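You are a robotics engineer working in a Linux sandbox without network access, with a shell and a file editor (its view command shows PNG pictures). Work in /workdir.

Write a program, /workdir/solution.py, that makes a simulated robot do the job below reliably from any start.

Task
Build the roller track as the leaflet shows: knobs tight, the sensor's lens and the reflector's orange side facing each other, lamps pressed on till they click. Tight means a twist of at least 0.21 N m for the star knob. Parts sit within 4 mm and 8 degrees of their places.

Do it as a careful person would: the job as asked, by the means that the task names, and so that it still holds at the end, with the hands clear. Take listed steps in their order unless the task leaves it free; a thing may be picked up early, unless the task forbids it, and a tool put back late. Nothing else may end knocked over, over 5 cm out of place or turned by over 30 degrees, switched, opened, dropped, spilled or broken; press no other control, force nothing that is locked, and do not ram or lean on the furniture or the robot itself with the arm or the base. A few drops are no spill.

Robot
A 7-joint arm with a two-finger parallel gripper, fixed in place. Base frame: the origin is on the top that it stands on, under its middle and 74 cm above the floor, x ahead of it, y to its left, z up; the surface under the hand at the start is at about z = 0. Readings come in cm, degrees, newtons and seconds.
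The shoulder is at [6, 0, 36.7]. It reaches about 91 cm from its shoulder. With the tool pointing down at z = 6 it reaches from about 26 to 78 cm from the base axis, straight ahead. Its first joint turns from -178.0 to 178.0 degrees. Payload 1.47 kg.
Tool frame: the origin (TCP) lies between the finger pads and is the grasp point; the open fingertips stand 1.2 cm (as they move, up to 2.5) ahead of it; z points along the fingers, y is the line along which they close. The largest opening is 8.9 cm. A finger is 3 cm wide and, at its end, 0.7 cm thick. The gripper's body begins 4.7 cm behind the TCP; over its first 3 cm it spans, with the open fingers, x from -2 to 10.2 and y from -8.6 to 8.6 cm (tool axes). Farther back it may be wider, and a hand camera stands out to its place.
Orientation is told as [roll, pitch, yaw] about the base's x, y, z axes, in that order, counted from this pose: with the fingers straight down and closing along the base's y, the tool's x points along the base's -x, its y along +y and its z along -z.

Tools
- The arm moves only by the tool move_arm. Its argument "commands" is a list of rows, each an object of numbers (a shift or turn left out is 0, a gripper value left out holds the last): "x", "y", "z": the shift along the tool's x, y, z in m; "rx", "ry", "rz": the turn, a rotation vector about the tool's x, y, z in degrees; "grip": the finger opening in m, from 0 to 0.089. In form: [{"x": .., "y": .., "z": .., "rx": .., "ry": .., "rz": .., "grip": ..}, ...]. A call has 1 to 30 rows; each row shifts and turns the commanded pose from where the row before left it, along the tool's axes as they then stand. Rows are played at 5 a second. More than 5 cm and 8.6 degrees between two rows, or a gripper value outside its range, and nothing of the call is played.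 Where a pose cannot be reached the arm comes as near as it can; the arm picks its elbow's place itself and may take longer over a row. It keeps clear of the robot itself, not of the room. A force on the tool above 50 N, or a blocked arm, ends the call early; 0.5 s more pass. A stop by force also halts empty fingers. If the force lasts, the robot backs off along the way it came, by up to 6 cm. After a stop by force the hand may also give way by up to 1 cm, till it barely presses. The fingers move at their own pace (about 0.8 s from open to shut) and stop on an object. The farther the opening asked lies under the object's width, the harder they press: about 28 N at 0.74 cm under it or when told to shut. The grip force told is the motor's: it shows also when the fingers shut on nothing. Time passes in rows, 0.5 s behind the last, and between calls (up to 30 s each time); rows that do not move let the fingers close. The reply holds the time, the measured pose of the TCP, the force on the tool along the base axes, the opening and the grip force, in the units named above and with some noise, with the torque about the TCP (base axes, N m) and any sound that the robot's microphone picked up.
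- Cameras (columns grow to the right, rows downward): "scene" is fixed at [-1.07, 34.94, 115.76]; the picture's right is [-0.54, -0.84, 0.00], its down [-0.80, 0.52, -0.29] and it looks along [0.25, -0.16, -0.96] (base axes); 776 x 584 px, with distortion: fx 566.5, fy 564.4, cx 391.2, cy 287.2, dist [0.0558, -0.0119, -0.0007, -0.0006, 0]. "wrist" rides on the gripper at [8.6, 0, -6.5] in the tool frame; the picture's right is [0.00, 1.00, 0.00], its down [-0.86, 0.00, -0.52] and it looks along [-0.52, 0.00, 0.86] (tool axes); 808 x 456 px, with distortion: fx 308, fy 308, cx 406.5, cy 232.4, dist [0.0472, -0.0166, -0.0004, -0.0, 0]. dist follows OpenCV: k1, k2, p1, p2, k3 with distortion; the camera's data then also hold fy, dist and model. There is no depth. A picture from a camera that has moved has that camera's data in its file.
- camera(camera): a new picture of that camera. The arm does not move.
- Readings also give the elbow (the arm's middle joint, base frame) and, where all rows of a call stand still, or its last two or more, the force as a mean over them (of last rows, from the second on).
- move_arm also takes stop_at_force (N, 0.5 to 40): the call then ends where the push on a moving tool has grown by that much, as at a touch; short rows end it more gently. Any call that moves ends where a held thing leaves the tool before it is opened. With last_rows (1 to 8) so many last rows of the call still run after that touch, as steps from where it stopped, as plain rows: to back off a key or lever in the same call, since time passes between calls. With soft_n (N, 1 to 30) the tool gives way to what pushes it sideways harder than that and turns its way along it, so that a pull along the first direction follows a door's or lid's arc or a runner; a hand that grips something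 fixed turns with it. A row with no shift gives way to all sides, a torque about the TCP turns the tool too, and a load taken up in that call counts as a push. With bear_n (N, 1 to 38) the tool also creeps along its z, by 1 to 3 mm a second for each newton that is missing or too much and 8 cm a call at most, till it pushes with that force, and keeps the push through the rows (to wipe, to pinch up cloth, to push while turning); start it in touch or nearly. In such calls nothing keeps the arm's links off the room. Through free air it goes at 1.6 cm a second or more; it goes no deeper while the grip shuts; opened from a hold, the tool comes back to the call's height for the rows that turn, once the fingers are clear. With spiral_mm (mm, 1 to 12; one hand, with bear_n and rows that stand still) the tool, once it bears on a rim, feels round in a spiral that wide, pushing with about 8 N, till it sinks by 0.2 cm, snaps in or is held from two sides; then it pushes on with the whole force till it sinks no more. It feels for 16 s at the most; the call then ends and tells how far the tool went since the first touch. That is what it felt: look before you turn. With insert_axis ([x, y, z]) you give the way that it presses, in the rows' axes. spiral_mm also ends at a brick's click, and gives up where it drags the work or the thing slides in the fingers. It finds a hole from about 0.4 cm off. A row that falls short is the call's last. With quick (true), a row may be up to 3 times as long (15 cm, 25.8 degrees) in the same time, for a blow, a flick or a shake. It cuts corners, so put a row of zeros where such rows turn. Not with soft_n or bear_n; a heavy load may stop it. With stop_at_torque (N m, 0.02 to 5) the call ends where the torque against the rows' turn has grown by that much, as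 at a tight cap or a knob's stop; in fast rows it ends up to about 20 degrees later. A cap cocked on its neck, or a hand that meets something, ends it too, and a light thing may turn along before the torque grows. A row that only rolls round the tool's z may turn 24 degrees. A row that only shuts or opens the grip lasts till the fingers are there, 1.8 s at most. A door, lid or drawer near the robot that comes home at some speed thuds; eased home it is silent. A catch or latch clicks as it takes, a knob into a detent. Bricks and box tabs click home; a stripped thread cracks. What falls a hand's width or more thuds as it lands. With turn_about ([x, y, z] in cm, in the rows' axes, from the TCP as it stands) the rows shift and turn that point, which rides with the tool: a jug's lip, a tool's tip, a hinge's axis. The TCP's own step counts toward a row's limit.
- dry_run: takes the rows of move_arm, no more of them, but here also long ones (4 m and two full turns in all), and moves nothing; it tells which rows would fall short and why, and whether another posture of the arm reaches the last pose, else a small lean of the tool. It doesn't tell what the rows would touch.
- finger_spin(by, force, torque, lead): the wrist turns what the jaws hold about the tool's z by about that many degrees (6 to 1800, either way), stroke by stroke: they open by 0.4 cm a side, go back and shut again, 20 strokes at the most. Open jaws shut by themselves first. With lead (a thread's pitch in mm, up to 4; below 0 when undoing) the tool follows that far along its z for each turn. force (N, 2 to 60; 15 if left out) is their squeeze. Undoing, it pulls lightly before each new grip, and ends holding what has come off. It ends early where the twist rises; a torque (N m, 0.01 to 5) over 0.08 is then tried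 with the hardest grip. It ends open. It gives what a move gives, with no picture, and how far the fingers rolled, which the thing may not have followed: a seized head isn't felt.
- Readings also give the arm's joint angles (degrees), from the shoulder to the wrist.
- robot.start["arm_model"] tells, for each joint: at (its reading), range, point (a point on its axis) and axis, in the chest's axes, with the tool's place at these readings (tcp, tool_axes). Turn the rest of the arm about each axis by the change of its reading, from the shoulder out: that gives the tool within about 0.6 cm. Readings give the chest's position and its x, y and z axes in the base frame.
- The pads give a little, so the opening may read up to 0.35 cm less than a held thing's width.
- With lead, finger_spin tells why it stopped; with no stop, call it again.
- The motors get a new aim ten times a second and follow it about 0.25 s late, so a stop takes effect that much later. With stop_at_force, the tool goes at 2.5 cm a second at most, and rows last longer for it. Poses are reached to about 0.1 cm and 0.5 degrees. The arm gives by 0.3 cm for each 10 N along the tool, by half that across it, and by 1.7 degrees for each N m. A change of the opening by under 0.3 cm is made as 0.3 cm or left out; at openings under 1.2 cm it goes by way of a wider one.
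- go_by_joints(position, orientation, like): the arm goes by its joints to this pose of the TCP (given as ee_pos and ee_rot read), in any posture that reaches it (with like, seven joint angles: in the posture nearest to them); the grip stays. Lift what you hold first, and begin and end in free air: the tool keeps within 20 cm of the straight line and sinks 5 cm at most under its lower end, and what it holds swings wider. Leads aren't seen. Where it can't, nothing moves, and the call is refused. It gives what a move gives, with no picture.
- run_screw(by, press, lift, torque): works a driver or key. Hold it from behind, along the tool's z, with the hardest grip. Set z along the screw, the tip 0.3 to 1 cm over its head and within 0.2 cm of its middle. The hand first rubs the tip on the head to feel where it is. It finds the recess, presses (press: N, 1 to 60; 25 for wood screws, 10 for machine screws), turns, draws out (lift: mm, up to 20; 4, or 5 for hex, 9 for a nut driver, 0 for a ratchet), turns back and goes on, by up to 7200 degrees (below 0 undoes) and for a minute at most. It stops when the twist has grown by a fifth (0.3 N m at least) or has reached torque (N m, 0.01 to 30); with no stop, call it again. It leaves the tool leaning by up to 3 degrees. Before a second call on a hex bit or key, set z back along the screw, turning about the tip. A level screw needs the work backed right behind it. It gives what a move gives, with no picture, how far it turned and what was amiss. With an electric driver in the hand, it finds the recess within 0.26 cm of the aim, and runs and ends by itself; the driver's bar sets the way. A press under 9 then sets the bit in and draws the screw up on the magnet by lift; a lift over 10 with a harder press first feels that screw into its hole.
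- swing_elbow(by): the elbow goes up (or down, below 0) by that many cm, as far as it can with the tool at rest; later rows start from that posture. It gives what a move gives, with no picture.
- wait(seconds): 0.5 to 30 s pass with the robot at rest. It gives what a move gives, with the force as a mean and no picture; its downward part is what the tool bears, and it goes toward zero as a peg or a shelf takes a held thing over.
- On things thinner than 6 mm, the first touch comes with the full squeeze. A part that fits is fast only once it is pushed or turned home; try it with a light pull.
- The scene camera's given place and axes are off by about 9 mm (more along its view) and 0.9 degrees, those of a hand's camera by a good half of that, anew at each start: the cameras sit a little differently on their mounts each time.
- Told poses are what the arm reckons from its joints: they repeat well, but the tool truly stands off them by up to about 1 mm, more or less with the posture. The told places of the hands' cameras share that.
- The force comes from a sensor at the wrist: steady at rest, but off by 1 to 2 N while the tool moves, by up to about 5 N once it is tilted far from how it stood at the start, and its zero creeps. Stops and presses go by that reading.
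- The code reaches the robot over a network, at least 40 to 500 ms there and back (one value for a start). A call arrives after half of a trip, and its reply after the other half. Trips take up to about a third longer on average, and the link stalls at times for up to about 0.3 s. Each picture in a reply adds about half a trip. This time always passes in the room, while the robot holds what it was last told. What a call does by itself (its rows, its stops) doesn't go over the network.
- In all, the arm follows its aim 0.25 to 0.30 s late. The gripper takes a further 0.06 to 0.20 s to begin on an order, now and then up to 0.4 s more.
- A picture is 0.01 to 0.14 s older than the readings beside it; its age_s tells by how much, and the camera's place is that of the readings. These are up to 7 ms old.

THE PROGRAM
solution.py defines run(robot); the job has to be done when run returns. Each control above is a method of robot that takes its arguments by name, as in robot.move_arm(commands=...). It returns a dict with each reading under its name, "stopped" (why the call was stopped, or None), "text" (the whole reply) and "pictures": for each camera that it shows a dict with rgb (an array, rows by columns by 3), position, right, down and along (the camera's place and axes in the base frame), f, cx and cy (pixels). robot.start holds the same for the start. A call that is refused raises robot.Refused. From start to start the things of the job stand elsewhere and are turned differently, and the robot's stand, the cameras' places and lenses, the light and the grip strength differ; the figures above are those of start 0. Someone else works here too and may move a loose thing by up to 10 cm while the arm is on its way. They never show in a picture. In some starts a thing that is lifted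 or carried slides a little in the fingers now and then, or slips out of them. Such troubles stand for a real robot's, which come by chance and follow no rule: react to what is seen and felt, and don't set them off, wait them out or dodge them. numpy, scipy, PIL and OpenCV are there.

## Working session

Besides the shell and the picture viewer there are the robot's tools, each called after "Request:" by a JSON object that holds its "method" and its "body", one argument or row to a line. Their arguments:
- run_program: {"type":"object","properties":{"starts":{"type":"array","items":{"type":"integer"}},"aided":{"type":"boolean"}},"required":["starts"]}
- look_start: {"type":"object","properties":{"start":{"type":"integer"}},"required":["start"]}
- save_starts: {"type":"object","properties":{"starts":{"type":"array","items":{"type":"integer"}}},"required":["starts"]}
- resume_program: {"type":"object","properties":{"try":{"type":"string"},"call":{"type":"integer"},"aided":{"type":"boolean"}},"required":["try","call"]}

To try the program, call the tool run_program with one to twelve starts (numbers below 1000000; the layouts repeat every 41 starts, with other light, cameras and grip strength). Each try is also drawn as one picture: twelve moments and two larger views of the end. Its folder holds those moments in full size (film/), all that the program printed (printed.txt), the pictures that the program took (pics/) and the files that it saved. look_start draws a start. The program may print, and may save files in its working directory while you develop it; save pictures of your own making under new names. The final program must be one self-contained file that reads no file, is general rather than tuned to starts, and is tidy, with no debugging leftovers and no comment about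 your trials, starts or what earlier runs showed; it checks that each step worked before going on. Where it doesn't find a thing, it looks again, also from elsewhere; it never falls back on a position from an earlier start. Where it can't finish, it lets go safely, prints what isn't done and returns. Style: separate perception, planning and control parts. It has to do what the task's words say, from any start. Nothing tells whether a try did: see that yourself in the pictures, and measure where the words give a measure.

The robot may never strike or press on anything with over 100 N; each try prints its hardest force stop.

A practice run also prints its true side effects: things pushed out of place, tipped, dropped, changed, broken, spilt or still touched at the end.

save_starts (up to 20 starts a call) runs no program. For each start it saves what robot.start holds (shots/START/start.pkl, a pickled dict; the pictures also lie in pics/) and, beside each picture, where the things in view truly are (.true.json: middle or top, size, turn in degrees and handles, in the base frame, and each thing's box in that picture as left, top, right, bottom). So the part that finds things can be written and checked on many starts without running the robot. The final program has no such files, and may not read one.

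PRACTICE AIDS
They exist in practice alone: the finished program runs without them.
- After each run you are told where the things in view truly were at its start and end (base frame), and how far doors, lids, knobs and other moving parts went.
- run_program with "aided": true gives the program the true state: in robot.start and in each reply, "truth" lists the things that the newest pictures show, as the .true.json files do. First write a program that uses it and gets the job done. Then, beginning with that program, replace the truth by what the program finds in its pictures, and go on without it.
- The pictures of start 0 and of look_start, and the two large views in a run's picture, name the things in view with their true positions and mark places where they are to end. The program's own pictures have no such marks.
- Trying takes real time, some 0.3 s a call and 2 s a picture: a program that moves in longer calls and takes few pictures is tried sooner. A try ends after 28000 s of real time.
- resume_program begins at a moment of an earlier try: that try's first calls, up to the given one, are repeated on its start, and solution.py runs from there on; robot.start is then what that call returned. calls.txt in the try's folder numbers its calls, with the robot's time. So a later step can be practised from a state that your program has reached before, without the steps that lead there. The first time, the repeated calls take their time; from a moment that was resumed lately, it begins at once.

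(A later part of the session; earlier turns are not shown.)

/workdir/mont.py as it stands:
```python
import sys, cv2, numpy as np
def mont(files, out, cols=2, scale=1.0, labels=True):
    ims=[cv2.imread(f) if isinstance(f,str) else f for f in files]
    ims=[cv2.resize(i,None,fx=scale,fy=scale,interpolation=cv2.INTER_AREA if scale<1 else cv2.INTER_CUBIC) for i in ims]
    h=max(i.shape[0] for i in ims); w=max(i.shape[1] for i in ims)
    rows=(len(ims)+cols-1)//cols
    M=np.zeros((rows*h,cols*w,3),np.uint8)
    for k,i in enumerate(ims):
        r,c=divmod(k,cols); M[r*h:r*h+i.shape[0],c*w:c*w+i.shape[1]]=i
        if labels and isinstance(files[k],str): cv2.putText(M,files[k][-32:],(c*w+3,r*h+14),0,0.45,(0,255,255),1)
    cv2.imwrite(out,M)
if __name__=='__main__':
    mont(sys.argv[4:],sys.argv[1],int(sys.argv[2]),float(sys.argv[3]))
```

```bash
cd /workdir; cat src/c_shapes.py; cat hooks.py; cat build.py; cat v/plan.py; cat v/all.sh
```

```text
# ======================================================================================
# The shapes of the kit, its holders and the hand
# ======================================================================================

BLUE, CYAN, YELLOW, ORANGE, RED, GREEN, WOOD, PAPER, BLACK, WHITE, METAL, PLAIN, BRIGHT, SHINY = range(14)

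# The frame's x points to the lamp's side, its y from the end stop to the first roller.
FRAME_TOP = 6.2
ROLLER_SLOTS = 17.85 - 4.6 * np.arange(8)
STOP_SLOT = -18.52
STUDS = [(x, y) for x in (10.0, -10.0) for y in (15.2, -11.8)]
STUD_TOP = 7.3
SOCKET_X, SOCKET_Y = 12.55, -3.95
POST, POST_SEAT = (13.7, 6.0), 11.2
RAIL_PLATE = 0.3
RACK_SLOTS = 4.18 * np.arange(8) - 16.0
RACK_STOP, RACK_FLOOR, RACK_AXLE = 16.7, 0.8, 2.4
BOARD_TOP = 1.2
PEGS = [(-12.0 + 7.5 * i, 3.0) for i in range(4)]
HOLDERS = [(-11.5, -3.0), (-4.5, -3.0)]
LAMP_HEIGHT = 3.5
KNOB_TORQUE, KNOB_LEAD = 0.3, 1.25
LAMP_PUSH = 32
WIDE = 8.9


def socket_shape(x, y, zs, paint):
    walls = []
    for side in (-1, 1):
        walls.append(box((x + side * 0.58, x + side * 1.25), around(y, 1.25), zs, paint))
        walls.append(box(around(x, 0.58), (y + side * 0.58, y + side * 1.25), zs, paint))
    return union(walls)


def frame_shape():
    pieces = []
    cuts = [-20.45, *around(STOP_SLOT, 0.28)]
    cuts += [edge for slot in ROLLER_SLOTS[::-1] for edge in around(slot, 0.6)] + [20.45]
    whole = around(0, 20.45)
    for side in (-1, 1):
        strip = (7.8 * side, 9.0 * side)
        pieces += [box(strip, cuts[i:i + 2], (5.0, FRAME_TOP), BLUE) for i in range(0, len(cuts), 2)]
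        pieces += [box(strip, (cuts[2], 20.45), (3.7, 5.0), BLUE), box(strip, cuts[:2], (3.0, 5.0), BLUE),
                   box(strip, (cuts[2], -17.0), (3.0, 3.7), BLUE), box(strip, (-20.45, -17.0), (2.5, 3.0), BLUE),
                   box((9.0 * side, 11.3 * side), whole, (4.2, FRAME_TOP), BLUE),
                   box((9.0 * side, 9.8 * side), whole, (0.3, 4.2), BLUE),
                   box((9.0 * side, 12.0 * side), whole, (0.0, 0.3), BLUE),
                   socket_shape(SOCKET_X * side, SOCKET_Y, (3.7, FRAME_TOP), BLUE)]
    pieces += [box((-9.0, 9.0), around(y, 0.97), (0.0, 2.15), METAL) for y in (-15.0, 0.0, 15.0)]
    pieces += [rod(0.3, (FRAME_TOP, STUD_TOP), METAL, stud) for stud in STUDS]
    pieces += [box((11.3, 15.6), around(POST[1], 2.0), (5.2, FRAME_TOP), BLUE),
               rod(0.75, (FRAME_TOP, 10.2), BLACK, POST), rod(1.86, (10.2, POST_SEAT), BLACK, POST),
               rod(0.9, (POST_SEAT, POST_SEAT + 0.65), BLACK, POST)]
    return union(pieces)


def rack_shape():
    cuts = [-18.0] + [edge for slot in RACK_SLOTS for edge in around(slot, 0.55)] + [RACK_STOP - 0.4]
    pieces = [box((-18.0, 18.1), (-9.45, 9.45), (0, RACK_FLOOR), WOOD)]
    for side in (-1, 1):
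        wall = (7.65 * side, 9.45 * side)
        pieces += [box(cuts[i:i + 2], wall, (2.1, 3.0), WOOD) for i in range(0, len(cuts), 2)]
        pieces += [box((cuts[0], cuts[-1]), wall, (RACK_FLOOR, 2.1), WOOD),
                   box((15.3, cuts[-1]), (4.9 * side, 7.65 * side), (RACK_FLOOR, 3.0), WOOD),
                   box((17.1, 18.1), (4.9 * side, 9.45 * side), (RACK_FLOOR, 3.0), WOOD)]
    return union(pieces)


def board_shape():
    pieces = [box((-15.0, 15.0), (-5.5, 5.5), (0, BOARD_TOP), WOOD)]
    pieces += [rod(0.27, (BOARD_TOP, 2.1), WOOD, peg) for peg in PEGS]
    pieces += [socket_shape(x, y, (BOARD_TOP, 2.8), WOOD) for x, y in HOLDERS]
    return union(pieces)


def roller_shape(paint):
    return union([rod(1.25, (-7.15, 7.15), paint), rod(0.3, (-8.8, 8.8), METAL),
                  rod(1.22, (7.15, 7.3), BLACK), rod(1.22, (-7.3, -7.15), BLACK)])


def stop_shape():
    stripes = (-3.5, -2.45, -1.05, 1.05, 2.45, 3.5)
    return union([box((-0.2, 0.2), (-8.8, 8.8), stripes[i:i + 2], WHITE if i % 2 else RED) for i in range(5)])


def rail_shape():
    """The origin lies on the underside, midway between the holes; the wall is on the +x side."""
    holes = [rod(0.5, (-0.01, RAIL_PLATE + 0.01), PLAIN, (0, y)) for y in (-13.5, 13.5)]
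    return union([box((-1.25, 1.95), (-18.7, 18.7), (0, RAIL_PLATE), YELLOW),
                  box((1.95, 2.25), (-18.7, 18.7), (0, 2.37), YELLOW), *holes])


def hand_tip(opening):
    """How far the fingertips stand ahead of the TCP."""
    return np.sqrt(5.5 ** 2 - (opening / 2 - 0.9) ** 2) - 3.0


def finger_shapes(opening, grow=0.0):
    """Each finger is a stair of blocks: half width, reach out from the pad's face, and distance behind the tip."""
    tip = hand_tip(opening)
    stair = ((1.55, 0, 0.65, 0, 4.0), (0.95, 0.65, 1.2, 0.8, 4.0), (1.4, 0.2, 1.65, 3.3, 7.0), (1.1, 1.65, 2.3, 4.3, 8.5),
             (1.1, 2.3, 3.0, 4.95, 8.5), (1.1, 3.0, 4.8, 5.6, 8.5))
    return union([box(around(0, half + grow), (side * (opening / 2 + near - grow), side * (opening / 2 + far + grow)),
                      (tip - end, tip - start + grow), BLACK) for half, near, far, start, end in stair for side in (-1, 1)])


PALM = union([box((-2.0, 2.8), (-5.2, 5.2), (-7.7, -4.7), BLACK), box((-3.75, 3.75), (-5.2, 5.2), (-16.0, -7.7), WHITE),
              box((-5.8, -3.3), (-2.5, 2.5), (-12.0, -8.0), BLACK), box((7.2, 10.9), (-1.4, 1.4), (-10.0, -6.3), BLACK),
              box((3.75, 9.0), (-1.4, 1.4), (-16.0, -9.0), BLACK), box((-1.5, 1.5), (-6.5, -3.8), (-18.0, -15.0), BLACK),
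              rod(4.0, (-25.0, -16.0), WHITE)])
FRAME, RACK, BOARD = frame_shape(), rack_shape(), board_shape()
MAST = (-11.0, 17.0)
PEDESTAL = union([box((-15.0, 13.9), (-13.1, 21.3), (6.7, 10.1), BLACK), rod(13.0, (0.0, 6.7), BLACK),
                  rod(4.0, (10.1, 120.0), BLACK, MAST)])
LEAFLET = (box((0.0, 0.3), (-21.0, 21.0), (0.0, 30.2), PAPER).at(pose((0, 0, 0.3), spin(1, 30)))
           + box((0.5, 17.0), (-21.0, 21.0), (0.0, 0.4), BLACK))
BENCH = np.array([42.0, 60.0])
WALL = box((41.5, 60.0), (-150.0, 150.0), (0.0, 200.0), PLAIN)


class Kind:
    """A kind of part: its shape, the ways it can rest, and the paints by which it is spotted.

    A round part turns into itself about its own z; a long one has a bar (half width, half length,
    heights of its middle) by which it is spotted, and lies along y in its rests. A mark is the paint
    that tells its front.
    """

    def __init__(self, name, count, shape, cues, rests, round_=False, bar=None, mark=None):
        self.name, self.count, self.shape, self.cues = name, count, shape, cues
        self.round, self.bar, self.mark = round_, bar, mark
        low, high = shape.bounds
        self.middle, self.size = (low.min(0) + high.max(0)) / 2, high.max(0) - low.min(0)
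        self.points, self.normals, self.paints = shape.skin(0.9 if bar else 0.55)
        core = np.r_[self.points, self.points - 0.6 * self.normals, self.points - 1.2 * self.normals]
        depths = -shape.distance(core)
        self.core, self.depths = core[depths > -0.02], depths[depths > -0.02]
        self.rests = [self.resting(rotation) for rotation in rests]

    def resting(self, rotation):
        """The pose with these axes whose middle lies over the origin and whose foot is on the ground."""
        middle = rotation @ self.middle
        return pose((-middle[0], -middle[1], -self.foot(pose(rotation=rotation))), rotation)

    def foot(self, place):
        return self.shape.at(place).bounds[0][:, 2].min()


def head_on_stem(*head):
    return union([box(around(0, 0.48), around(0, 0.48), (0, 4.85), METAL), *head])


def lamp_shape(paint, top):
    return union([rod(1.86, (0, 0.8), BLACK), rod(1.84, (0.8, LAMP_HEIGHT), paint), top])


UPRIGHT, LYING, UPSIDE_DOWN = np.eye(3), spin(0, 90), spin(0, 180)
ON_A_SIDE = [LYING @ spin(2, turn) for turn in (0, 90, 180, 270)]

STEEL_ROLLER = Kind('steel roller', 6, roller_shape(METAL), [SHINY], [LYING], True, (1.25, 7.3, (1.25, 2.4, 4.5, 7.0)))
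BRAKE_ROLLER = Kind('brake roller', 2, roller_shape(ORANGE), [ORANGE], [LYING], True, (1.25, 7.2, (1.25, 2.4, 4.5, 7.0)))
END_STOP = Kind('end stop', 1, stop_shape(), [RED], [UPRIGHT, spin(1, 90)], bar=(0.6, 8.8, (0.4, 4.3, 7.0)))
RAIL = Kind('guide rail', 2, rail_shape(), [YELLOW], [UPRIGHT, spin(1, 90), spin(1, 212)], bar=(1.7, 18.7, (0.8, 4.0, 7.5)))
KNOB = Kind('star knob', 4, rod(0.81, (0, 2.58), BLACK) + rod(1.48, (2.58, 3.87), BLACK), [BLACK],
            [UPRIGHT, LYING, UPSIDE_DOWN], True)
SENSOR = Kind('sensor', 1, head_on_stem(box(around(0, 1.06), around(0, 0.98), (4.85, 8.0), CYAN),
                                        rod(0.6, (1.06, 1.2), RED).at(pose((0, 0, 6.4), spin(1, 90)))),
              [CYAN], [UPRIGHT, *ON_A_SIDE, UPSIDE_DOWN], mark=RED)
REFLECTOR = Kind('reflector', 1, head_on_stem(box(around(0, 0.57), around(0, 1.58), (4.85, 8.0), WHITE),
                                              box((0.57, 0.61), around(0, 1.4), (5.02, 7.82), ORANGE)),
                 [BRIGHT, ORANGE], [UPRIGHT, *ON_A_SIDE, UPSIDE_DOWN], mark=ORANGE)
GREEN_LAMP = Kind('green lamp', 1, lamp_shape(GREEN, rod(0.9, (LAMP_HEIGHT, LAMP_HEIGHT + 0.6), BLACK)), [GREEN],
                  [UPRIGHT, LYING, UPSIDE_DOWN], True)
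RED_LAMP = Kind('red lamp', 1, lamp_shape(RED, rod(1.86, (LAMP_HEIGHT, LAMP_HEIGHT + 0.15), BLACK)), [RED],
                [UPRIGHT, LYING, UPSIDE_DOWN], True)
KINDS = [RAIL, BRAKE_ROLLER, END_STOP, STEEL_ROLLER, GREEN_LAMP, SENSOR, RED_LAMP, REFLECTOR, KNOB]


class Step:
    """A step of the leaflet: where a part goes in the frame's axes, and how it is fixed there.

    The part first meets the frame entry cm above its place; the hand may lean by so many degrees.
    """

    def __init__(self, name, kind, position, rotation, entry, lean, fixing='laid'):
        self.name, self.kind, self.place = name, kind, pose(position, rotation)
        self.entry, self.lean, self.fixing = entry, lean, fixing


def leaflet_steps():
    steps = [Step(f'roller {i + 1}', STEEL_ROLLER if i < 6 else BRAKE_ROLLER, (0, y, 5.3), spin(1, 90), 1.2, 42)
             for i, y in enumerate(ROLLER_SLOTS)]
    steps.append(Step('end stop', END_STOP, (0, STOP_SLOT, 6.5), spin(2, 90), 3.2, 42))
    steps += [Step(f'{side} guide rail', RAIL, (x, 1.7, FRAME_TOP), spin(2, turn), 1.1, 42)
              for side, x, turn in (('far', 10, 180), ('near', -10, 0))]
    steps += [Step(f'star knob {i + 1}', KNOB, (x, y, FRAME_TOP + RAIL_PLATE), UPRIGHT, 0.8, 1, 'screwed')
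              for i, (x, y) in enumerate(STUDS)]
    return steps + [Step('reflector', REFLECTOR, (SOCKET_X, SOCKET_Y, 4.2), spin(2, 180), 2.0, 42),
                    Step('sensor', SENSOR, (-SOCKET_X, SOCKET_Y, 4.2), UPRIGHT, 2.0, 42),
                    Step('green lamp', GREEN_LAMP, (*POST, POST_SEAT), UPRIGHT, 0.65, 1, 'clicked'),
                    Step('red lamp', RED_LAMP, (*POST, POST_SEAT + LAMP_HEIGHT + 0.1), UPRIGHT, 0.6, 1, 'clicked')]


STEPS = leaflet_steps()
TRACK = union([step.kind.shape.at(step.place) for step in STEPS])
"""dev logging: exec'd after the sources. Writes log.txt and state/*.pkl in the cwd."""
import os,pickle,time as _time,traceback as _tb
class _L: f=None;t=0;calls=0;pics=0;w=None;truth=None
def log(*a):
    if _L.f is None: _L.f=open('log.txt','w');os.makedirs('state',exist_ok=True)
    print(f'{_L.t:6.0f} #{_L.calls:<4}',*[np.round(x,2) if isinstance(x,(float,np.floating,np.ndarray)) else x for x in a],file=_L.f,flush=True)
def loc(p):
    return apply(inverse(_L.w.scene.frame),p) if _L.w and _L.w.scene else p
class Proxy:
    def __init__(s,r): s.r=r;s.start=r.start;s.Refused=r.Refused
    def __getattr__(s,n):
        def f(**k):
            try: rep=getattr(s.r,n)(**k)
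            except s.r.Refused as e: log('   REFUSED',n,str(e)[:60],_L.w and _L.w.arm.joints.round(),np.round(k.get('like',0)),np.round(k.get('position',0)));raise
            _L.calls+=1;_L.t=rep.get('t',_L.t)
            if n=='camera': _L.truth=rep.get('truth')
            if 'ee_pos' in rep:
                tx=rep['text'];h=re.findall(r'heard[^|\n]*',tx)
                if rep['stopped'] or h or n=='finger_spin' or 'bear_n' in k:
                    log('     ',n,{a:b for a,b in k.items() if a not in('commands','like','position','orientation','insert_axis')},loc(np.array(rep['ee_pos'])),'w',rep['width'],'F',rep['wrist_force'],str(rep['stopped'])[:90],h,re.findall(r'fingers rolled[^|]*\| strokes[^|]*',tx), tx[-200:].replace('\n',' ') if 'bear_n' in k else '')
            return rep
        return f
def _wrap(cls,name,before=None,after=None):
    o=getattr(cls,name)
    def f(self,*a,**k):
        if before: before(self,*a,**k)
        t=_time.process_time();r=o(self,*a,**k)
        if after: after(self,r,_time.process_time()-t,*a,**k)
        return r
    setattr(cls,name,f)
def dumpstate(tag,view=None):
    w=_L.w;sc=w.scene
    d=dict(tag=tag,call=_L.calls,mount=w.arm.camera.mount,grey=w.arm.camera.grey,seat=w.arm.seat,joints=w.arm.joints,opening=w.arm.opening,truth=_L.truth,fixed=[STEPS.index(s) for s in w.fixed])
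    if view: d['view']=dict(told=view.told,tool=view.tool,opening=view.opening,focal=view.focal,middle=view.middle,bend=view.bend)
    if sc: d.update(frame=sc.frame,furniture=sc.furniture.fields(),backdrop=sc.backdrop.fields(),rack=sc.rack,parts=[(p.kind.name,p.pose,p.score,p.step and STEPS.index(p.step)) for p in sc.parts],
        held=sc.parts.index(w.held) if w.held in sc.parts else None,grip=w.grip and tuple(w.grip),failures=w.planner.failures)
    pickle.dump(d,open(f'state/{_L.calls:04d}_{tag}.pkl','wb'))
def _lean(T): return int(round(angle_between(T[:3,2],-Z)))
def _mv(m): return 'None' if not m else f"{m.part.kind.name} at {np.round(loc(m.part.middle()),1)} -> {m.step.name if m.step else np.round(loc(m.drop.place[:3,3]),0)} lean {_lean(m.pick.tool) if m.pick else '-'},{_lean(m.drop.tool)} cost {m.grip.cost:.1f},{m.pick.cost if m.pick else 0:.1f},{m.drop.cost:.1f} op {m.pick.opening if m.pick else 0:.1f},{m.drop.opening:.1f} ways {len(m.pick.loaded) if m.pick else 0}"
def _terr(kind,P):
    c=[np.array(t['centre']) for t in (_L.truth or []) if kind.name.split()[-1] in t['name']] if isinstance(_L.truth,list) else []
    d=min((apply(P,kind.middle)-x for x in c),key=np.linalg.norm,default=None)
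    return '' if d is None or np.linalg.norm(d)>3 else f'err {np.round(d,2)}'
_wrap(Worker,'__init__',after=lambda s,r,t,*a:setattr(_L,'w',s))
_wrap(Arm,'look',after=lambda s,r,t:dumpstate('look',r))
_wrap(Job,'advance',before=lambda s,st:(log('ADVANCE',st.name),dumpstate('advance')))
_wrap(Job,'recover',before=lambda s,e:(log('SETBACK',str(e),[(p.kind.name,np.round(loc(p.middle()),1)) for p in e.doubtful]),dumpstate('setback')))
_wrap(Job,'survey',before=lambda s:log('SURVEY'))
_wrap(Worker,'look_again',before=lambda s,parts,spot,*a,**k:log(' look_again',[p.kind.name for p in parts],loc(spot)))
_wrap(Worker,'approach',before=lambda s,m:log(' MOVE',_mv(m)))
_wrap(Worker,'grasp',after=lambda s,r,t,m:log('  grasped w',s.arm.opening))
_wrap(Worker,'set_down',before=lambda s:log(' set_down'))
_wrap(Worker,'lower',after=lambda s,r,t,tool:log('  lowered, above',r))
_wrap(Planner,'next_move',after=lambda s,r,t,st:(t>5 or not r) and log(' planned',bool(r),'cpu',t))
_wrap(Scene,'search',before=lambda s,*a,**k:setattr(s,'_old',list(s.parts)),after=lambda s,r,t,v,*a,**k:log('  search',len(v),'views cpu',t,[(p.kind.name,np.round(loc(p.middle()),1).tolist(),round(float(p.pose[2,2]),2),round(float(p.score),2))+(() if p.front_known else ('front?',)) for p in s.parts if p not in s._old],'MISSING' if any(map(s.missing,KINDS)) else '',[k.name for k in KINDS if s.missing(k)]))
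_wrap(Scene,'displaced',after=lambda s,r,t,v:r and log('  DISPLACED',[p.step.name for p in r]))
def _rf(s,r,t,p,v):
    if sys._getframe(2).f_code.co_name in('approach','leave','grasp') or r[1]<.3: log('  refit',sys._getframe(2).f_code.co_name,p.kind.name,'score',r[1],'moved',np.array(apart(p.pose@pose(p.kind.middle),r[0]@pose(p.kind.middle))),_terr(p.kind,r[0]))
_wrap(Scene,'refitted',after=_rf)
def _hp(s,r,t,p,g,v):
    d=difference(pose(),inverse(r[0])@g.tool);pt=apply(inverse(r[0]),g.point)-apply(inverse(g.tool),g.point)
    log('  held score',r[1],'shift',pt,'turn',np.degrees(d[3:]),_terr(p.kind,v.tool@inverse(r[0])))
_wrap(Scene,'held_pose',after=_hp)
_wrap(Scene,'frame_near',after=lambda s,r,t,st,v,h:log('  frame',(r@st.place)[:3,3]-(s.frame@st.place)[:3,3],np.degrees(difference(s.frame,r)[3:])))
_run=run
def run(robot):
    np.set_printoptions(precision=2,suppress=True,linewidth=250)
    log('start')
    try: _run(Proxy(robot))
    except Exception: log(_tb.format_exc());raise
    log('END frame',_L.w.scene.frame[:3,3],heading(_L.w.scene.frame[:3,0]))
import glob,sys
s=''.join(open(f).read() for f in sorted(glob.glob('/workdir/src/*.py')))
if 'dev' in sys.argv: s+='\nimport sys\n'+open('/workdir/hooks.py').read()+''.join(open(f).read() for f in sys.argv[2:])
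open('/workdir/solution.py','w').write(s)
from dev import *
def lean(T): return int(round(angle_between(T[:3,2],-Z)))
def cost(m): return m.grip.cost+m.pick.cost+m.drop.cost
def show(m,t):
    if not isinstance(m,Move): return f'SHOVE({m.part.kind.name[:4]} {t:.0f}s)'
    return f"{m.part.kind.name[:4]}{'>'+m.step.name[-1] if m.step else '_park'}[{lean(m.pick.tool)},{lean(m.drop.tool)} c{cost(m):.0f}{' side' if len(m.pick.loaded)>2 else ''}{' flip' if abs(m.pick.loaded_joints[4]-m.drop.loaded_joints[4])>110 else ''}{'' if t<6 else ' %.0fs'%t}]"
import signal
def _to(*a): raise TimeoutError
signal.signal(signal.SIGALRM,_to)
if __name__=='__main__':
  for n in sys.argv[1:]:
    sc=loadscene(n);pl=Planner(sc);t0=time.time();out=[];q=np.array([92.6,-41.9,-60.5,118.0,-35.7,86.4,-137.9]);moves=0
    def do(m,t):
        global q,moves
        s=show(m,time.time()-t);moves+=1
        if not isinstance(m,Move): out.append(s);m.part.pose=m.place;m.part.clear=False;return
        if Room(sc.obstacles()).route(q,m.pick.empty_joints,m.pick.opening) is None: s+='!NOROUTE1'
        if Room(sc.obstacles(m.part)).route(m.pick.loaded_joints,m.drop.loaded_joints,m.grip.width,apply(inverse(m.grip.tool),m.part.kind.points[::3])) is None: s+='!NOROUTE2'
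        q=m.drop.empty_joints;m.part.pose=m.drop.place;m.part.step=m.step;m.part.clear=True
        if (not m.step and m.part.kind is not KNOB) or cost(m)>(8 if m.step else 14) or '!' in s or 's]' in s: out.append(s)
    stop=False
    for st in STEPS:
        if stop: break
        for k in range(7):
            t=time.time();signal.alarm(25)
            try: m=pl.clearing_move() or pl.next_move(st)
            except TimeoutError: m=None;stop=True
            signal.alarm(0)
            if not m: savescene(sc,f'{n}_{STEPS.index(st)}');out.append(f'**NONE {st.name} {STEPS.index(st)} {time.time()-t:.0f}s');break
            if k==1 and st.kind is not KNOB: savescene(sc,f'{n}_{STEPS.index(st)}')
            signal.alarm(20)
            try: do(m,t)
            except TimeoutError: out.append('SLOWROUTE '+show(m,0));stop=True;break
            signal.alarm(0)
            if sc.fitted(st): break
        else: out.append(f'**LOOP {st.name}')
    print(n,' '.join(out),f'{moves} moves {time.time()-t0:.0f}s',flush=True)
cd /workdir; S=$1; shift; L=${@:-$(seq 0 29)}; A=""; B=""; i=0; for n in $L; do if [ $((i%2)) = 0 ]; then A="$A $n"; else B="$B $n"; fi; i=$((i+1)); done
./py $S $A > v/o1 2>&1 & ./py $S $B > v/o2 2>&1; wait; cat v/o1 v/o2
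```

```bash
cd /workdir; for s in 0 3 9; do echo == $s; awk '/ADVANCE green lamp/{f=1} f' runs/027_start$s/log.txt | grep -v "held score\|  frame" | cut -c1-260 | head -24; done
```

```text
== 0
  1612 #563  ADVANCE green lamp
  1612 #563   MOVE green lamp at [ -6.8 -55.3   2. ] -> green lamp lean 0,0 cost 0.0,0.0,0.0 op 5.5,5.5 ways 2
  1620 #569    refit approach green lamp score 0.87 moved [0.03 0.32] 
  1627 #571    grasped w 3.63
  1646 #583        move_arm {'stop_at_force': 7} [13.79  6.05 15.42] w 3.63 F [-0.7, 0.0, 1.2] stopped in row 14: the force on the tool changed by as much as was asked; the commanded po [] [] 
  1646 #583    lowered, above 0.1
  1649 #584        move_arm {'bear_n': 32, 'soft_n': 3} [13.88  6.12 14.65] w 3.63 F [-2.0, -0.2, 28.0] None ['heard: snap'] [] .5, 4.31, 63.81] joints allow a turn about the tool's z of: [210.0, -220.0] chest position: [-0.02, 0.0, 36.7] chest axes: [[1.0, 0.
  1652 #585        move_arm {'bear_n': 2, 'soft_n': 3} [13.87  6.12 14.66] w 3.63 F [3.2, 2.2, 1.0] None [] [] .6, 32.0, 9.8] elbow: [17.5, 4.31, 63.81] joints allow a turn about the tool's z of: [210.0, -220.0] chest position: [-0.01, 0.01, 36.7] chest axes: 
  1658 #588    refit leave green lamp score 0.58 moved [0.03 0.29] 
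  1658 #588  ADVANCE red lamp
  1658 #588   MOVE red lamp at [  0.  -50.8   2.5] -> red lamp lean 21,0 cost 0.0,1.1,0.0 op 5.5,5.5 ways 2
  1664 #592    refit approach red lamp score 0.48 moved [0.07 2.98] 
  1670 #594    grasped w 3.73
  1690 #606        move_arm {'stop_at_force': 7} [13.57  5.99 18.09] w 3.73 F [-0.1, 0.4, 1.4] stopped in row 12: the force on the tool changed by as much as was asked; the commanded po [] [] 
  1690 #606    lowered, above 0.15
  1692 #607        move_arm {'bear_n': 32, 'soft_n': 3} [13.82  6.12 17.21] w 3.73 F [-2.8, -0.4, 27.0] None ['heard: snap'] [] 4.9, 3.6, 64.91] joints allow a turn about the tool's z of: [170.0, -220.0] chest position: [-0.02, 0.0, 36.7] chest axes: [[1.0, 0.
  1695 #608        move_arm {'bear_n': 2, 'soft_n': 3} [13.6   6.04 17.27] w 3.73 F [2.7, 2.0, 2.4] None ['heard: pop'] [] 9.9] elbow: [14.7, 3.49, 64.9] joints allow a turn about the tool's z of: [170.0, -190.0] chest position: [-0.01, 0.01, 36.7] chest axes:
  1699 #610        move_arm {'bear_n': 32, 'soft_n': 3} [13.86  6.13 16.92] w 3.73 F [-3.6, -0.6, 29.8] None ['heard: snap'] [] .21, 3.61, 64.8] joints allow a turn about the tool's z of: [170.0, -220.0] chest position: [-0.02, 0.0, 36.7] chest axes: [[1.0, 0.
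  1701 #611        move_arm {'bear_n': 2, 'soft_n': 3} [13.83  6.13 16.92] w 3.73 F [3.2, 0.8, 1.8] None [] [] .5, 30.0, 9.9] elbow: [15.21, 3.61, 64.8] joints allow a turn about the tool's z of: [170.0, -190.0] chest position: [-0.01, 0.01, 36.7] chest axes: 
  1707 #614    refit leave red lamp score 0.72 moved [0.05 0.54] 
  1707 #614   look_again [] [0. 0. 6.]
  1729 #632    search 5 views cpu 0.56 []  []
  1746 #635  END frame [32.6  13.98  0.  ] -0.04
== 3
  1670 #515  ADVANCE green lamp
  1670 #515   MOVE green lamp at [-18.8 -39.6   1.9] -> [-24. -48.   0.] lean 50,40 cost 0.3,6.0,3.4 op 5.5,5.5 ways 2
  1681 #521    refit approach green lamp score 0.87 moved [0.07 0.14] 
  1687 #523    grasped w 3.69
  1710 #535        move_arm {'stop_at_force': 7} [-23.77 -49.26   3.53] w 3.69 F [0.3, -0.4, 1.7] stopped in row 8: the force on the tool changed by as much as was asked; the commanded pos [] [] 
  1710 #535    lowered, above 0.03
  1716 #538    refit leave green lamp score 0.9 moved [0.07 0.06] 
  1716 #538  ADVANCE green lamp
  1716 #538   MOVE green lamp at [-24.  -48.1   2. ] -> green lamp lean 0,0 cost 0.0,0.0,0.0 op 5.5,5.5 ways 2
  1720 #541    refit approach green lamp score 0.85 moved [0.06 0.41] 
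  1727 #543    grasped w 3.63
  1751 #555        move_arm {'stop_at_force': 7} [13.69  5.92 14.83] w 3.63 F [-0.4, 0.3, -0.1] stopped in row 10: the force on the tool changed by as much as was asked; the commanded po [] [] 
  1751 #555    lowered, above 0.4
  1753 #556        move_arm {'bear_n': 10, 'spiral_mm': 3} [13.65  5.97 14.33] w 3.63 F [-0.4, 0.4, 0.6] stopped in row 2: it sank and bears again, or is held from two sides; the commanded pose i ['heard: snap'] [] .01, 36.69] chest axes: [[1.0, 0.0, 0.0], [0.
  1756 #557        move_arm {'bear_n': 32, 'soft_n': 3} [13.63  5.96 14.32] w 3.63 F [-3.0, -0.6, 31.4] None [] [] ] elbow: [15.7, 2.2, 64.8] joints allow a turn about the tool's z of: [180.0, -220.0] chest position: [-0.03, 0.01, 36.69] chest axes: [[1.0, 0.0
  1759 #558        move_arm {'bear_n': 2, 'soft_n': 3} [13.63  5.96 14.33] w 3.63 F [3.6, 0.4, 0.8] None [] [] 9, 29.7, 4.7] elbow: [15.59, 2.21, 64.8] joints allow a turn about the tool's z of: [180.0, -220.0] chest position: [-0.01, 0.01, 36.69] chest axes: 
  1765 #561    refit leave green lamp score 0.62 moved [0.03 0.38] 
  1765 #561  ADVANCE red lamp
  1765 #561   MOVE red lamp at [ 13.9 -50.1   1.8] -> red lamp lean 0,0 cost 0.0,0.1,0.0 op 5.5,5.5 ways 2
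  1771 #565    refit approach red lamp score 0.7 moved [0.09 0.59] 
  1778 #567    grasped w 3.72
  1801 #579        move_arm {'stop_at_force': 7} [13.63  5.95 18.01] w 3.72 F [-1.0, 0.3, 2.0] stopped in row 12: the force on the tool changed by as much as was asked; the commanded po [] [] 
  1801 #579    lowered, above 0.17
  1804 #580        move_arm {'bear_n': 32, 'soft_n': 3} [13.78  5.97 17.59] w 3.72 F [-3.1, -1.5, 29.0] None ['heard: snap'] [] , 1.58, 65.72] joints allow a turn about the tool's z of: [170.0, -180.0] chest position: [-0.02, 0.01, 36.69] chest axes: [[1.0, 0.
== 9
  1680 #570  ADVANCE green lamp
  1680 #570   MOVE green lamp at [ 18.6 -51.5   2. ] -> green lamp lean 0,0 cost 0.0,0.0,0.0 op 5.5,5.5 ways 2
  1689 #575    refit approach green lamp score 0.85 moved [0.02 0.32] 
  1696 #577    grasped w 3.69
  1717 #588        move_arm {'stop_at_force': 7} [13.73  6.07 14.91] w 3.69 F [-1.1, 0.4, -0.4] stopped in row 10: the force on the tool changed by as much as was asked; the commanded po [] [] 
  1717 #588    lowered, above 0.48
  1724 #589        move_arm {'bear_n': 10, 'spiral_mm': 3} [13.61  5.94 14.37] w 3.69 F [-0.3, 0.8, -0.1] stopped in row 2: it sank and bears again, or is held from two sides; the commanded pose i ['heard: snap'] [] 0.01, 36.7] chest axes: [[1.0, 0.0, 0.0], [0
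  1727 #590        move_arm {'bear_n': 32, 'soft_n': 3} [13.71  5.98 14.05] w 3.69 F [-2.5, 0.1, 28.4] None [] []  elbow: [16.7, 1.81, 64.37] joints allow a turn about the tool's z of: [180.0, -220.0] chest position: [0.01, -0.01, 36.7] chest axes: [[1.0, 0.0,
  1730 #591        move_arm {'bear_n': 2, 'soft_n': 3} [13.72  5.98 14.06] w 3.69 F [-0.5, 1.5, 4.5] None [] [] 1, 6.6] elbow: [16.7, 1.81, 64.37] joints allow a turn about the tool's z of: [180.0, -220.0] chest position: [0.02, -0.01, 36.7] chest axes: [[1.0,
  1736 #594    refit leave green lamp score 0.62 moved [0.01 0.45] 
  1736 #594  ADVANCE red lamp
  1736 #594   MOVE red lamp at [  3.6 -53.5   1.8] -> red lamp lean 0,0 cost 0.0,0.0,0.0 op 5.5,5.5 ways 2
  1740 #598    refit approach red lamp score 0.7 moved [0.03 0.62] 
  1747 #600    grasped w 3.72
  1768 #612        move_arm {'stop_at_force': 7} [13.59  5.93 18.49] w 3.72 F [-1.2, 0.8, -0.2] stopped in row 9: the force on the tool changed by as much as was asked; the commanded pos [] [] 
  1768 #612    lowered, above 0.62
  1786 #613        move_arm {'bear_n': 10, 'spiral_mm': 3} [13.64  5.89 17.97] w 3.72 F [-3.4, 3.2, 8.2] None [] [] ut the tool's z of: [180.0, -180.0] the tool went since the first touch: [0.07, -0.04, -0.44] chest position: [0.02, -0.01, 36.7] chest axes: [[
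  1788 #614        move_arm {'bear_n': 32, 'soft_n': 3} [13.64  5.96 17.77] w 3.72 F [-3.0, 1.3, 29.0] None ['heard: snap'] [] 9, 2.91, 65.39] joints allow a turn about the tool's z of: [180.0, -180.0] chest position: [0.01, -0.01, 36.7] chest axes: [[1.0, 0.0
  1791 #615        move_arm {'bear_n': 2, 'soft_n': 3} [13.63  5.97 17.77] w 3.72 F [1.1, 2.2, 2.6] None [] []  0.4, 32.4, 1.2] elbow: [13.3, 2.8, 65.4] joints allow a turn about the tool's z of: [170.0, -180.0] chest position: [0.02, -0.01, 36.7] chest axes: 
  1796 #618    refit leave red lamp score 0.72 moved [0.04 0.49] 
  1796 #618   look_again [] [0. 0. 6.]
  1821 #636    search 5 views cpu 0.55 []  []
  1838 #639  END frame [32.56  9.04  0.03] 0.04
```

```bash
cd /workdir; awk '/ADVANCE red lamp/{f=1} f' runs/027_start3/log.txt | grep -v "held score\|  frame" | cut -c1-170 | head -40; cat sub.py; cat dev.py | head -80
```

```text
  1765 #561  ADVANCE red lamp
  1765 #561   MOVE red lamp at [ 13.9 -50.1   1.8] -> red lamp lean 0,0 cost 0.0,0.1,0.0 op 5.5,5.5 ways 2
  1771 #565    refit approach red lamp score 0.7 moved [0.09 0.59] 
  1778 #567    grasped w 3.72
  1801 #579        move_arm {'stop_at_force': 7} [13.63  5.95 18.01] w 3.72 F [-1.0, 0.3, 2.0] stopped in row 12: the force on the tool changed by as much as was asked; t
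  1801 #579    lowered, above 0.17
  1804 #580        move_arm {'bear_n': 32, 'soft_n': 3} [13.78  5.97 17.59] w 3.72 F [-3.1, -1.5, 29.0] None ['heard: snap'] [] , 1.58, 65.72] joints allow a turn about t
  1807 #581        move_arm {'bear_n': 2, 'soft_n': 3} [13.62  5.93 17.56] w 3.72 F [3.0, 0.1, 2.5] None ['heard: pop'] [] 4] elbow: [12.7, 1.62, 65.71] joints allow a tu
  1811 #583        move_arm {'bear_n': 32, 'soft_n': 3} [13.78  5.97 17.35] w 3.72 F [-2.0, -1.2, 30.3] None ['heard: snap'] [] , 1.71, 65.59] joints allow a turn about t
  1814 #584        move_arm {'bear_n': 2, 'soft_n': 3} [13.6   5.92 17.35] w 3.72 F [2.3, 0.8, 2.5] None ['heard: pop'] [] .4] elbow: [13.1, 1.68, 65.6] joints allow a tu
  1831 #593        move_arm {'stop_at_force': 7} [13.67  5.97 18.01] w 3.72 F [-0.3, -0.2, -0.2] stopped in row 8: the force on the tool changed by as much as was asked; 
  1831 #593    lowered, above 0.65
  1849 #594        move_arm {'bear_n': 10, 'spiral_mm': 3} [13.73  6.02 17.43] w 3.72 F [1.7, -1.7, 7.0] None [] [] ut the tool's z of: [170.0, -180.0] the tool went sinc
  1852 #595        move_arm {'bear_n': 32, 'soft_n': 3} [13.87  6.01 17.07] w 3.72 F [-2.9, -1.3, 30.3] None ['heard: snap'] [] .0, 1.6, 65.6] joints allow a turn about t
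  1855 #596        move_arm {'bear_n': 2, 'soft_n': 3} [13.58  5.94 17.21] w 3.72 F [3.1, 0.7, 1.4] None ['heard: pop'] [] .6] elbow: [12.8, 1.61, 65.6] joints allow a tu
  1859 #598        move_arm {'bear_n': 32, 'soft_n': 3} [13.84  5.99 16.96] w 3.72 F [-4.9, -2.1, 32.0] None ['heard: snap'] [] 2, 1.7, 65.52] joints allow a turn about t
  1862 #599        move_arm {'bear_n': 2, 'soft_n': 3} [13.82  5.99 16.95] w 3.72 F [2.0, 1.5, 2.6] None [] [] 7, 30.7, 4.2] elbow: [13.29, 1.72, 65.5] joints allow a tur
  1868 #602    refit leave red lamp score 0.79 moved [0.08 0.5 ] 
  1868 #602   look_again [] [ 0. -0.  6.]
  1898 #620    search 5 views cpu 0.56 []  []
  1914 #622  END frame [32.58  4.07 -0.  ] 0.07
def sub(f,a,b,n=1):
    f='/workdir/'+f;s=open(f).read();assert s.count(a)>=1 and (n==0 or s.count(a)==n),(s.count(a),a);open(f,'w').write(s.replace(a,b))
def block(f,a,b,new):
    """replace from start marker a up to (not including) marker b"""
    f='/workdir/'+f;s=open(f).read();i=s.index(a);j=s.index(b,i+1) if b else len(s);open(f,'w').write(s[:i]+new+s[j:])
"""dev helpers: from dev import * gives all of src"""
import glob as _g, pickle, json, sys, os, time
for _f in sorted(_g.glob('/workdir/src/*.py')):
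    exec(compile(open(_f).read(),_f,'exec'),globals())
from mont import mont
np.set_printoptions(precision=2,suppress=True,linewidth=170)
def loadpic(f):
    c=json.load(open(f.replace('.png','.json')));c['rgb']=cv2.imread(f)[:,:,::-1];return c
def draw(view,solids,im=None,s=1,gain=1.6,blockers=None,col=(0,255,0),sp=2.0):
    if im is None:
        im=cv2.convertScaleAbs(np.ascontiguousarray(view.rgb[:,:,::-1]),alpha=gain); im=cv2.resize(im,None,fx=s,fy=s,interpolation=cv2.INTER_CUBIC)
    for so in solids:
        c=Contour(so,view,blockers,sp)
        for u in c.pixels:
            x,y=int(round((u[0]+.5)*s-.5)),int(round((u[1]+.5)*s-.5))
            im[max(y,0):y+1+(s>1),max(x,0):x+1+(s>1)]=col
    return im
def cropat(view,im,P,s,r):
    u=view.project(np.array(P,float))*s;M=np.array([[1,0,r-round(u[0])],[0,1,r-round(u[1])]],float)
    return cv2.warpAffine(im,M,(2*r,2*r))
def loadsurvey(f):
    s=pickle.load(open(f,'rb'));cam=Camera();views=[]
    for v in s['views']:
        p=dict(v['pic']);p['rgb']=cv2.imdecode(np.frombuffer(p['rgb'],np.uint8),1)
        w=View(p,cam,opening=v['opening']);w.tool=w.told@inverse(s['seat']);w.tag=v['tag'];views.append(w)
    cam.balance([w.rgb for w in views]);return cam,views
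def ortho(views,F,z=0,xr=(-50,50),yr=(-75,75),res=.2):
    xs=np.arange(xr[1],xr[0],-res);ys=np.arange(yr[1],yr[0],-res)
    P=apply(F,np.stack(np.meshgrid(xs,ys,[z],indexing='ij'),-1)[:,:,0]);acc=np.zeros(P.shape);best=np.full(P.shape[:2],1e9)
    for v in views:
        u=v.project(P);d=np.linalg.norm(P-v.eye,axis=-1);ok=v.shows(u)&((u[...,1]<290)|(abs(u[...,0]-404)<110));d[~ok]=1e9
        m=d<best;acc[m]=sample(v.image(),u)[m];best=np.minimum(best,d)
    return np.ascontiguousarray(np.clip(acc[:,:,::-1]*140,0,255).astype(np.uint8))
NS=(1,3,4,5,6,8,9,12,19,22,26,28)
def survey(n):
    d=pickle.load(open(f'/workdir/data/s{n}.pkl','rb'));cam=Camera();cam.mount,cam.grey,cam.calibrated=d['mount'],d['grey'],True;views=[]
    for w in d['views']:
        v=View(dict(rgb=cv2.imdecode(np.frombuffer(w['rgb'],np.uint8),1),right=X,down=Y,along=Z,position=X,f=w['focal'][0],fy=w['focal'][1],cx=w['middle'][0],cy=w['middle'][1],dist=w['bend']),cam,w['tool'],w['opening'])
        v.told,v.slack=w['told'],w['slack'];v.update();views.append(v)
    return d['frame'],views
def truths(n):
    out={}
    for f in _g.glob(f'/workdir/shots/{n}/pics/*.true.json'):
        for t in json.load(open(f))['things']: out[(t['name'],tuple(t['centre']))]=t
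    return list(out.values())
KN={k.name:k for k in KINDS}
def loadstate(run,call=None,tag='*'):
    fs=sorted(_g.glob(f'/workdir/runs/{run}/state/*_{tag}.pkl'));f=[x for x in fs if call is None or int(os.path.basename(x)[:4])<=call][-1]
    d=pickle.load(open(f,'rb'));sc=None
    if 'frame' in d:
        sc=Scene(d['frame']);sc.furniture=Solid(*d['furniture']);sc.backdrop=Solid(*d['backdrop']);sc.rack=d['rack']
        for a,P,s,st in d['parts']:
            p=Part(KN[a],P,s);p.step=None if st is None else STEPS[st];p.front_known=True;sc.parts.append(p)
        d['held']=None if d['held'] is None else sc.parts[d['held']];d['grip']=d['grip'] and Grip(*d['grip'])
    return d,sc
def loadviews(run,c0,c1):
    """views taken at calls c0..c1"""
    fs=sorted(_g.glob(f'/workdir/runs/{run}/state/*_look.pkl'));out=[];cam=Camera();cam.calibrated=True
    last=pickle.load(open(fs[-1],'rb'));cam.mount=last['mount'];cam.grey=last['grey']
    for i,f in enumerate(fs):
        if c0<=int(os.path.basename(f)[:4])<=c1:
            d=pickle.load(open(f,'rb'));v=View(loadpic(sorted(_g.glob(f'/workdir/runs/{run}/pics/*_wrist.png'),key=lambda n:int(os.path.basename(n).split('_')[0]))[i+2]),cam,d['view']['tool'],d['view']['opening']);v.told=d['view']['told'];v.update();v.call=d['call'];v.truth=d['truth'];out.append(v)
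    return out
def savescene(sc,n):
    pickle.dump(dict(frame=sc.frame,furniture=sc.furniture.fields(),backdrop=sc.backdrop.fields(),rack=sc.rack,held=None,grip=None,parts=[(p.kind.name,p.pose,p.score,p.step and STEPS.index(p.step)) for p in sc.parts]),open(f'/workdir/v/scene{n}.pkl','wb'))
def loadscene(n):
    d=pickle.load(open(f'/workdir/v/scene{n}.pkl','rb'));sc=Scene(d['frame']);sc.furniture=Solid(*d['furniture']);sc.backdrop=Solid(*d['backdrop']);sc.rack=d['rack']
    for a,P,s,st in d['parts']:
        p=Part(KN[a],P,s);p.step=None if st is None else STEPS[st];p.front_known=True;sc.parts.append(p)
    return sc
PAL={BLUE:(200,80,20),CYAN:(220,170,40),YELLOW:(20,190,230),ORANGE:(20,120,240),RED:(30,30,210),GREEN:(50,160,40),WOOD:(100,160,210),PAPER:(230,240,245),BLACK:(50,50,50),WHITE:(250,250,250),METAL:(170,170,170),PLAIN:(120,120,120)}
def render(solid,eye,at,size=(500,400),f=700):
    eye,at=np.array(eye,float),np.array(at,float);z=unit(at-eye);x=unit(np.cross(z,Z+1e-3*X));y=np.cross(z,x)
    u,v=np.meshgrid(np.arange(size[0])-size[0]/2,np.arange(size[1])-size[1]/2);rays=unit(u[...,None]*x+v[...,None]*y+f*z).reshape(-1,3)
    im=np.zeros((len(rays),3))
    for i in range(0,len(rays),20000):
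        d,p,n=solid.cast(eye,rays[i:i+20000]);c=np.array([PAL[k] for k in solid.paint])[p]*(.65+.35*(n@unit(np.array([.3,.5,.8]))))[:,None];c[p<0]=(200,205,200);im[i:i+20000]=c
    return im.reshape(size[1],size[0],3).astype(np.uint8)
```

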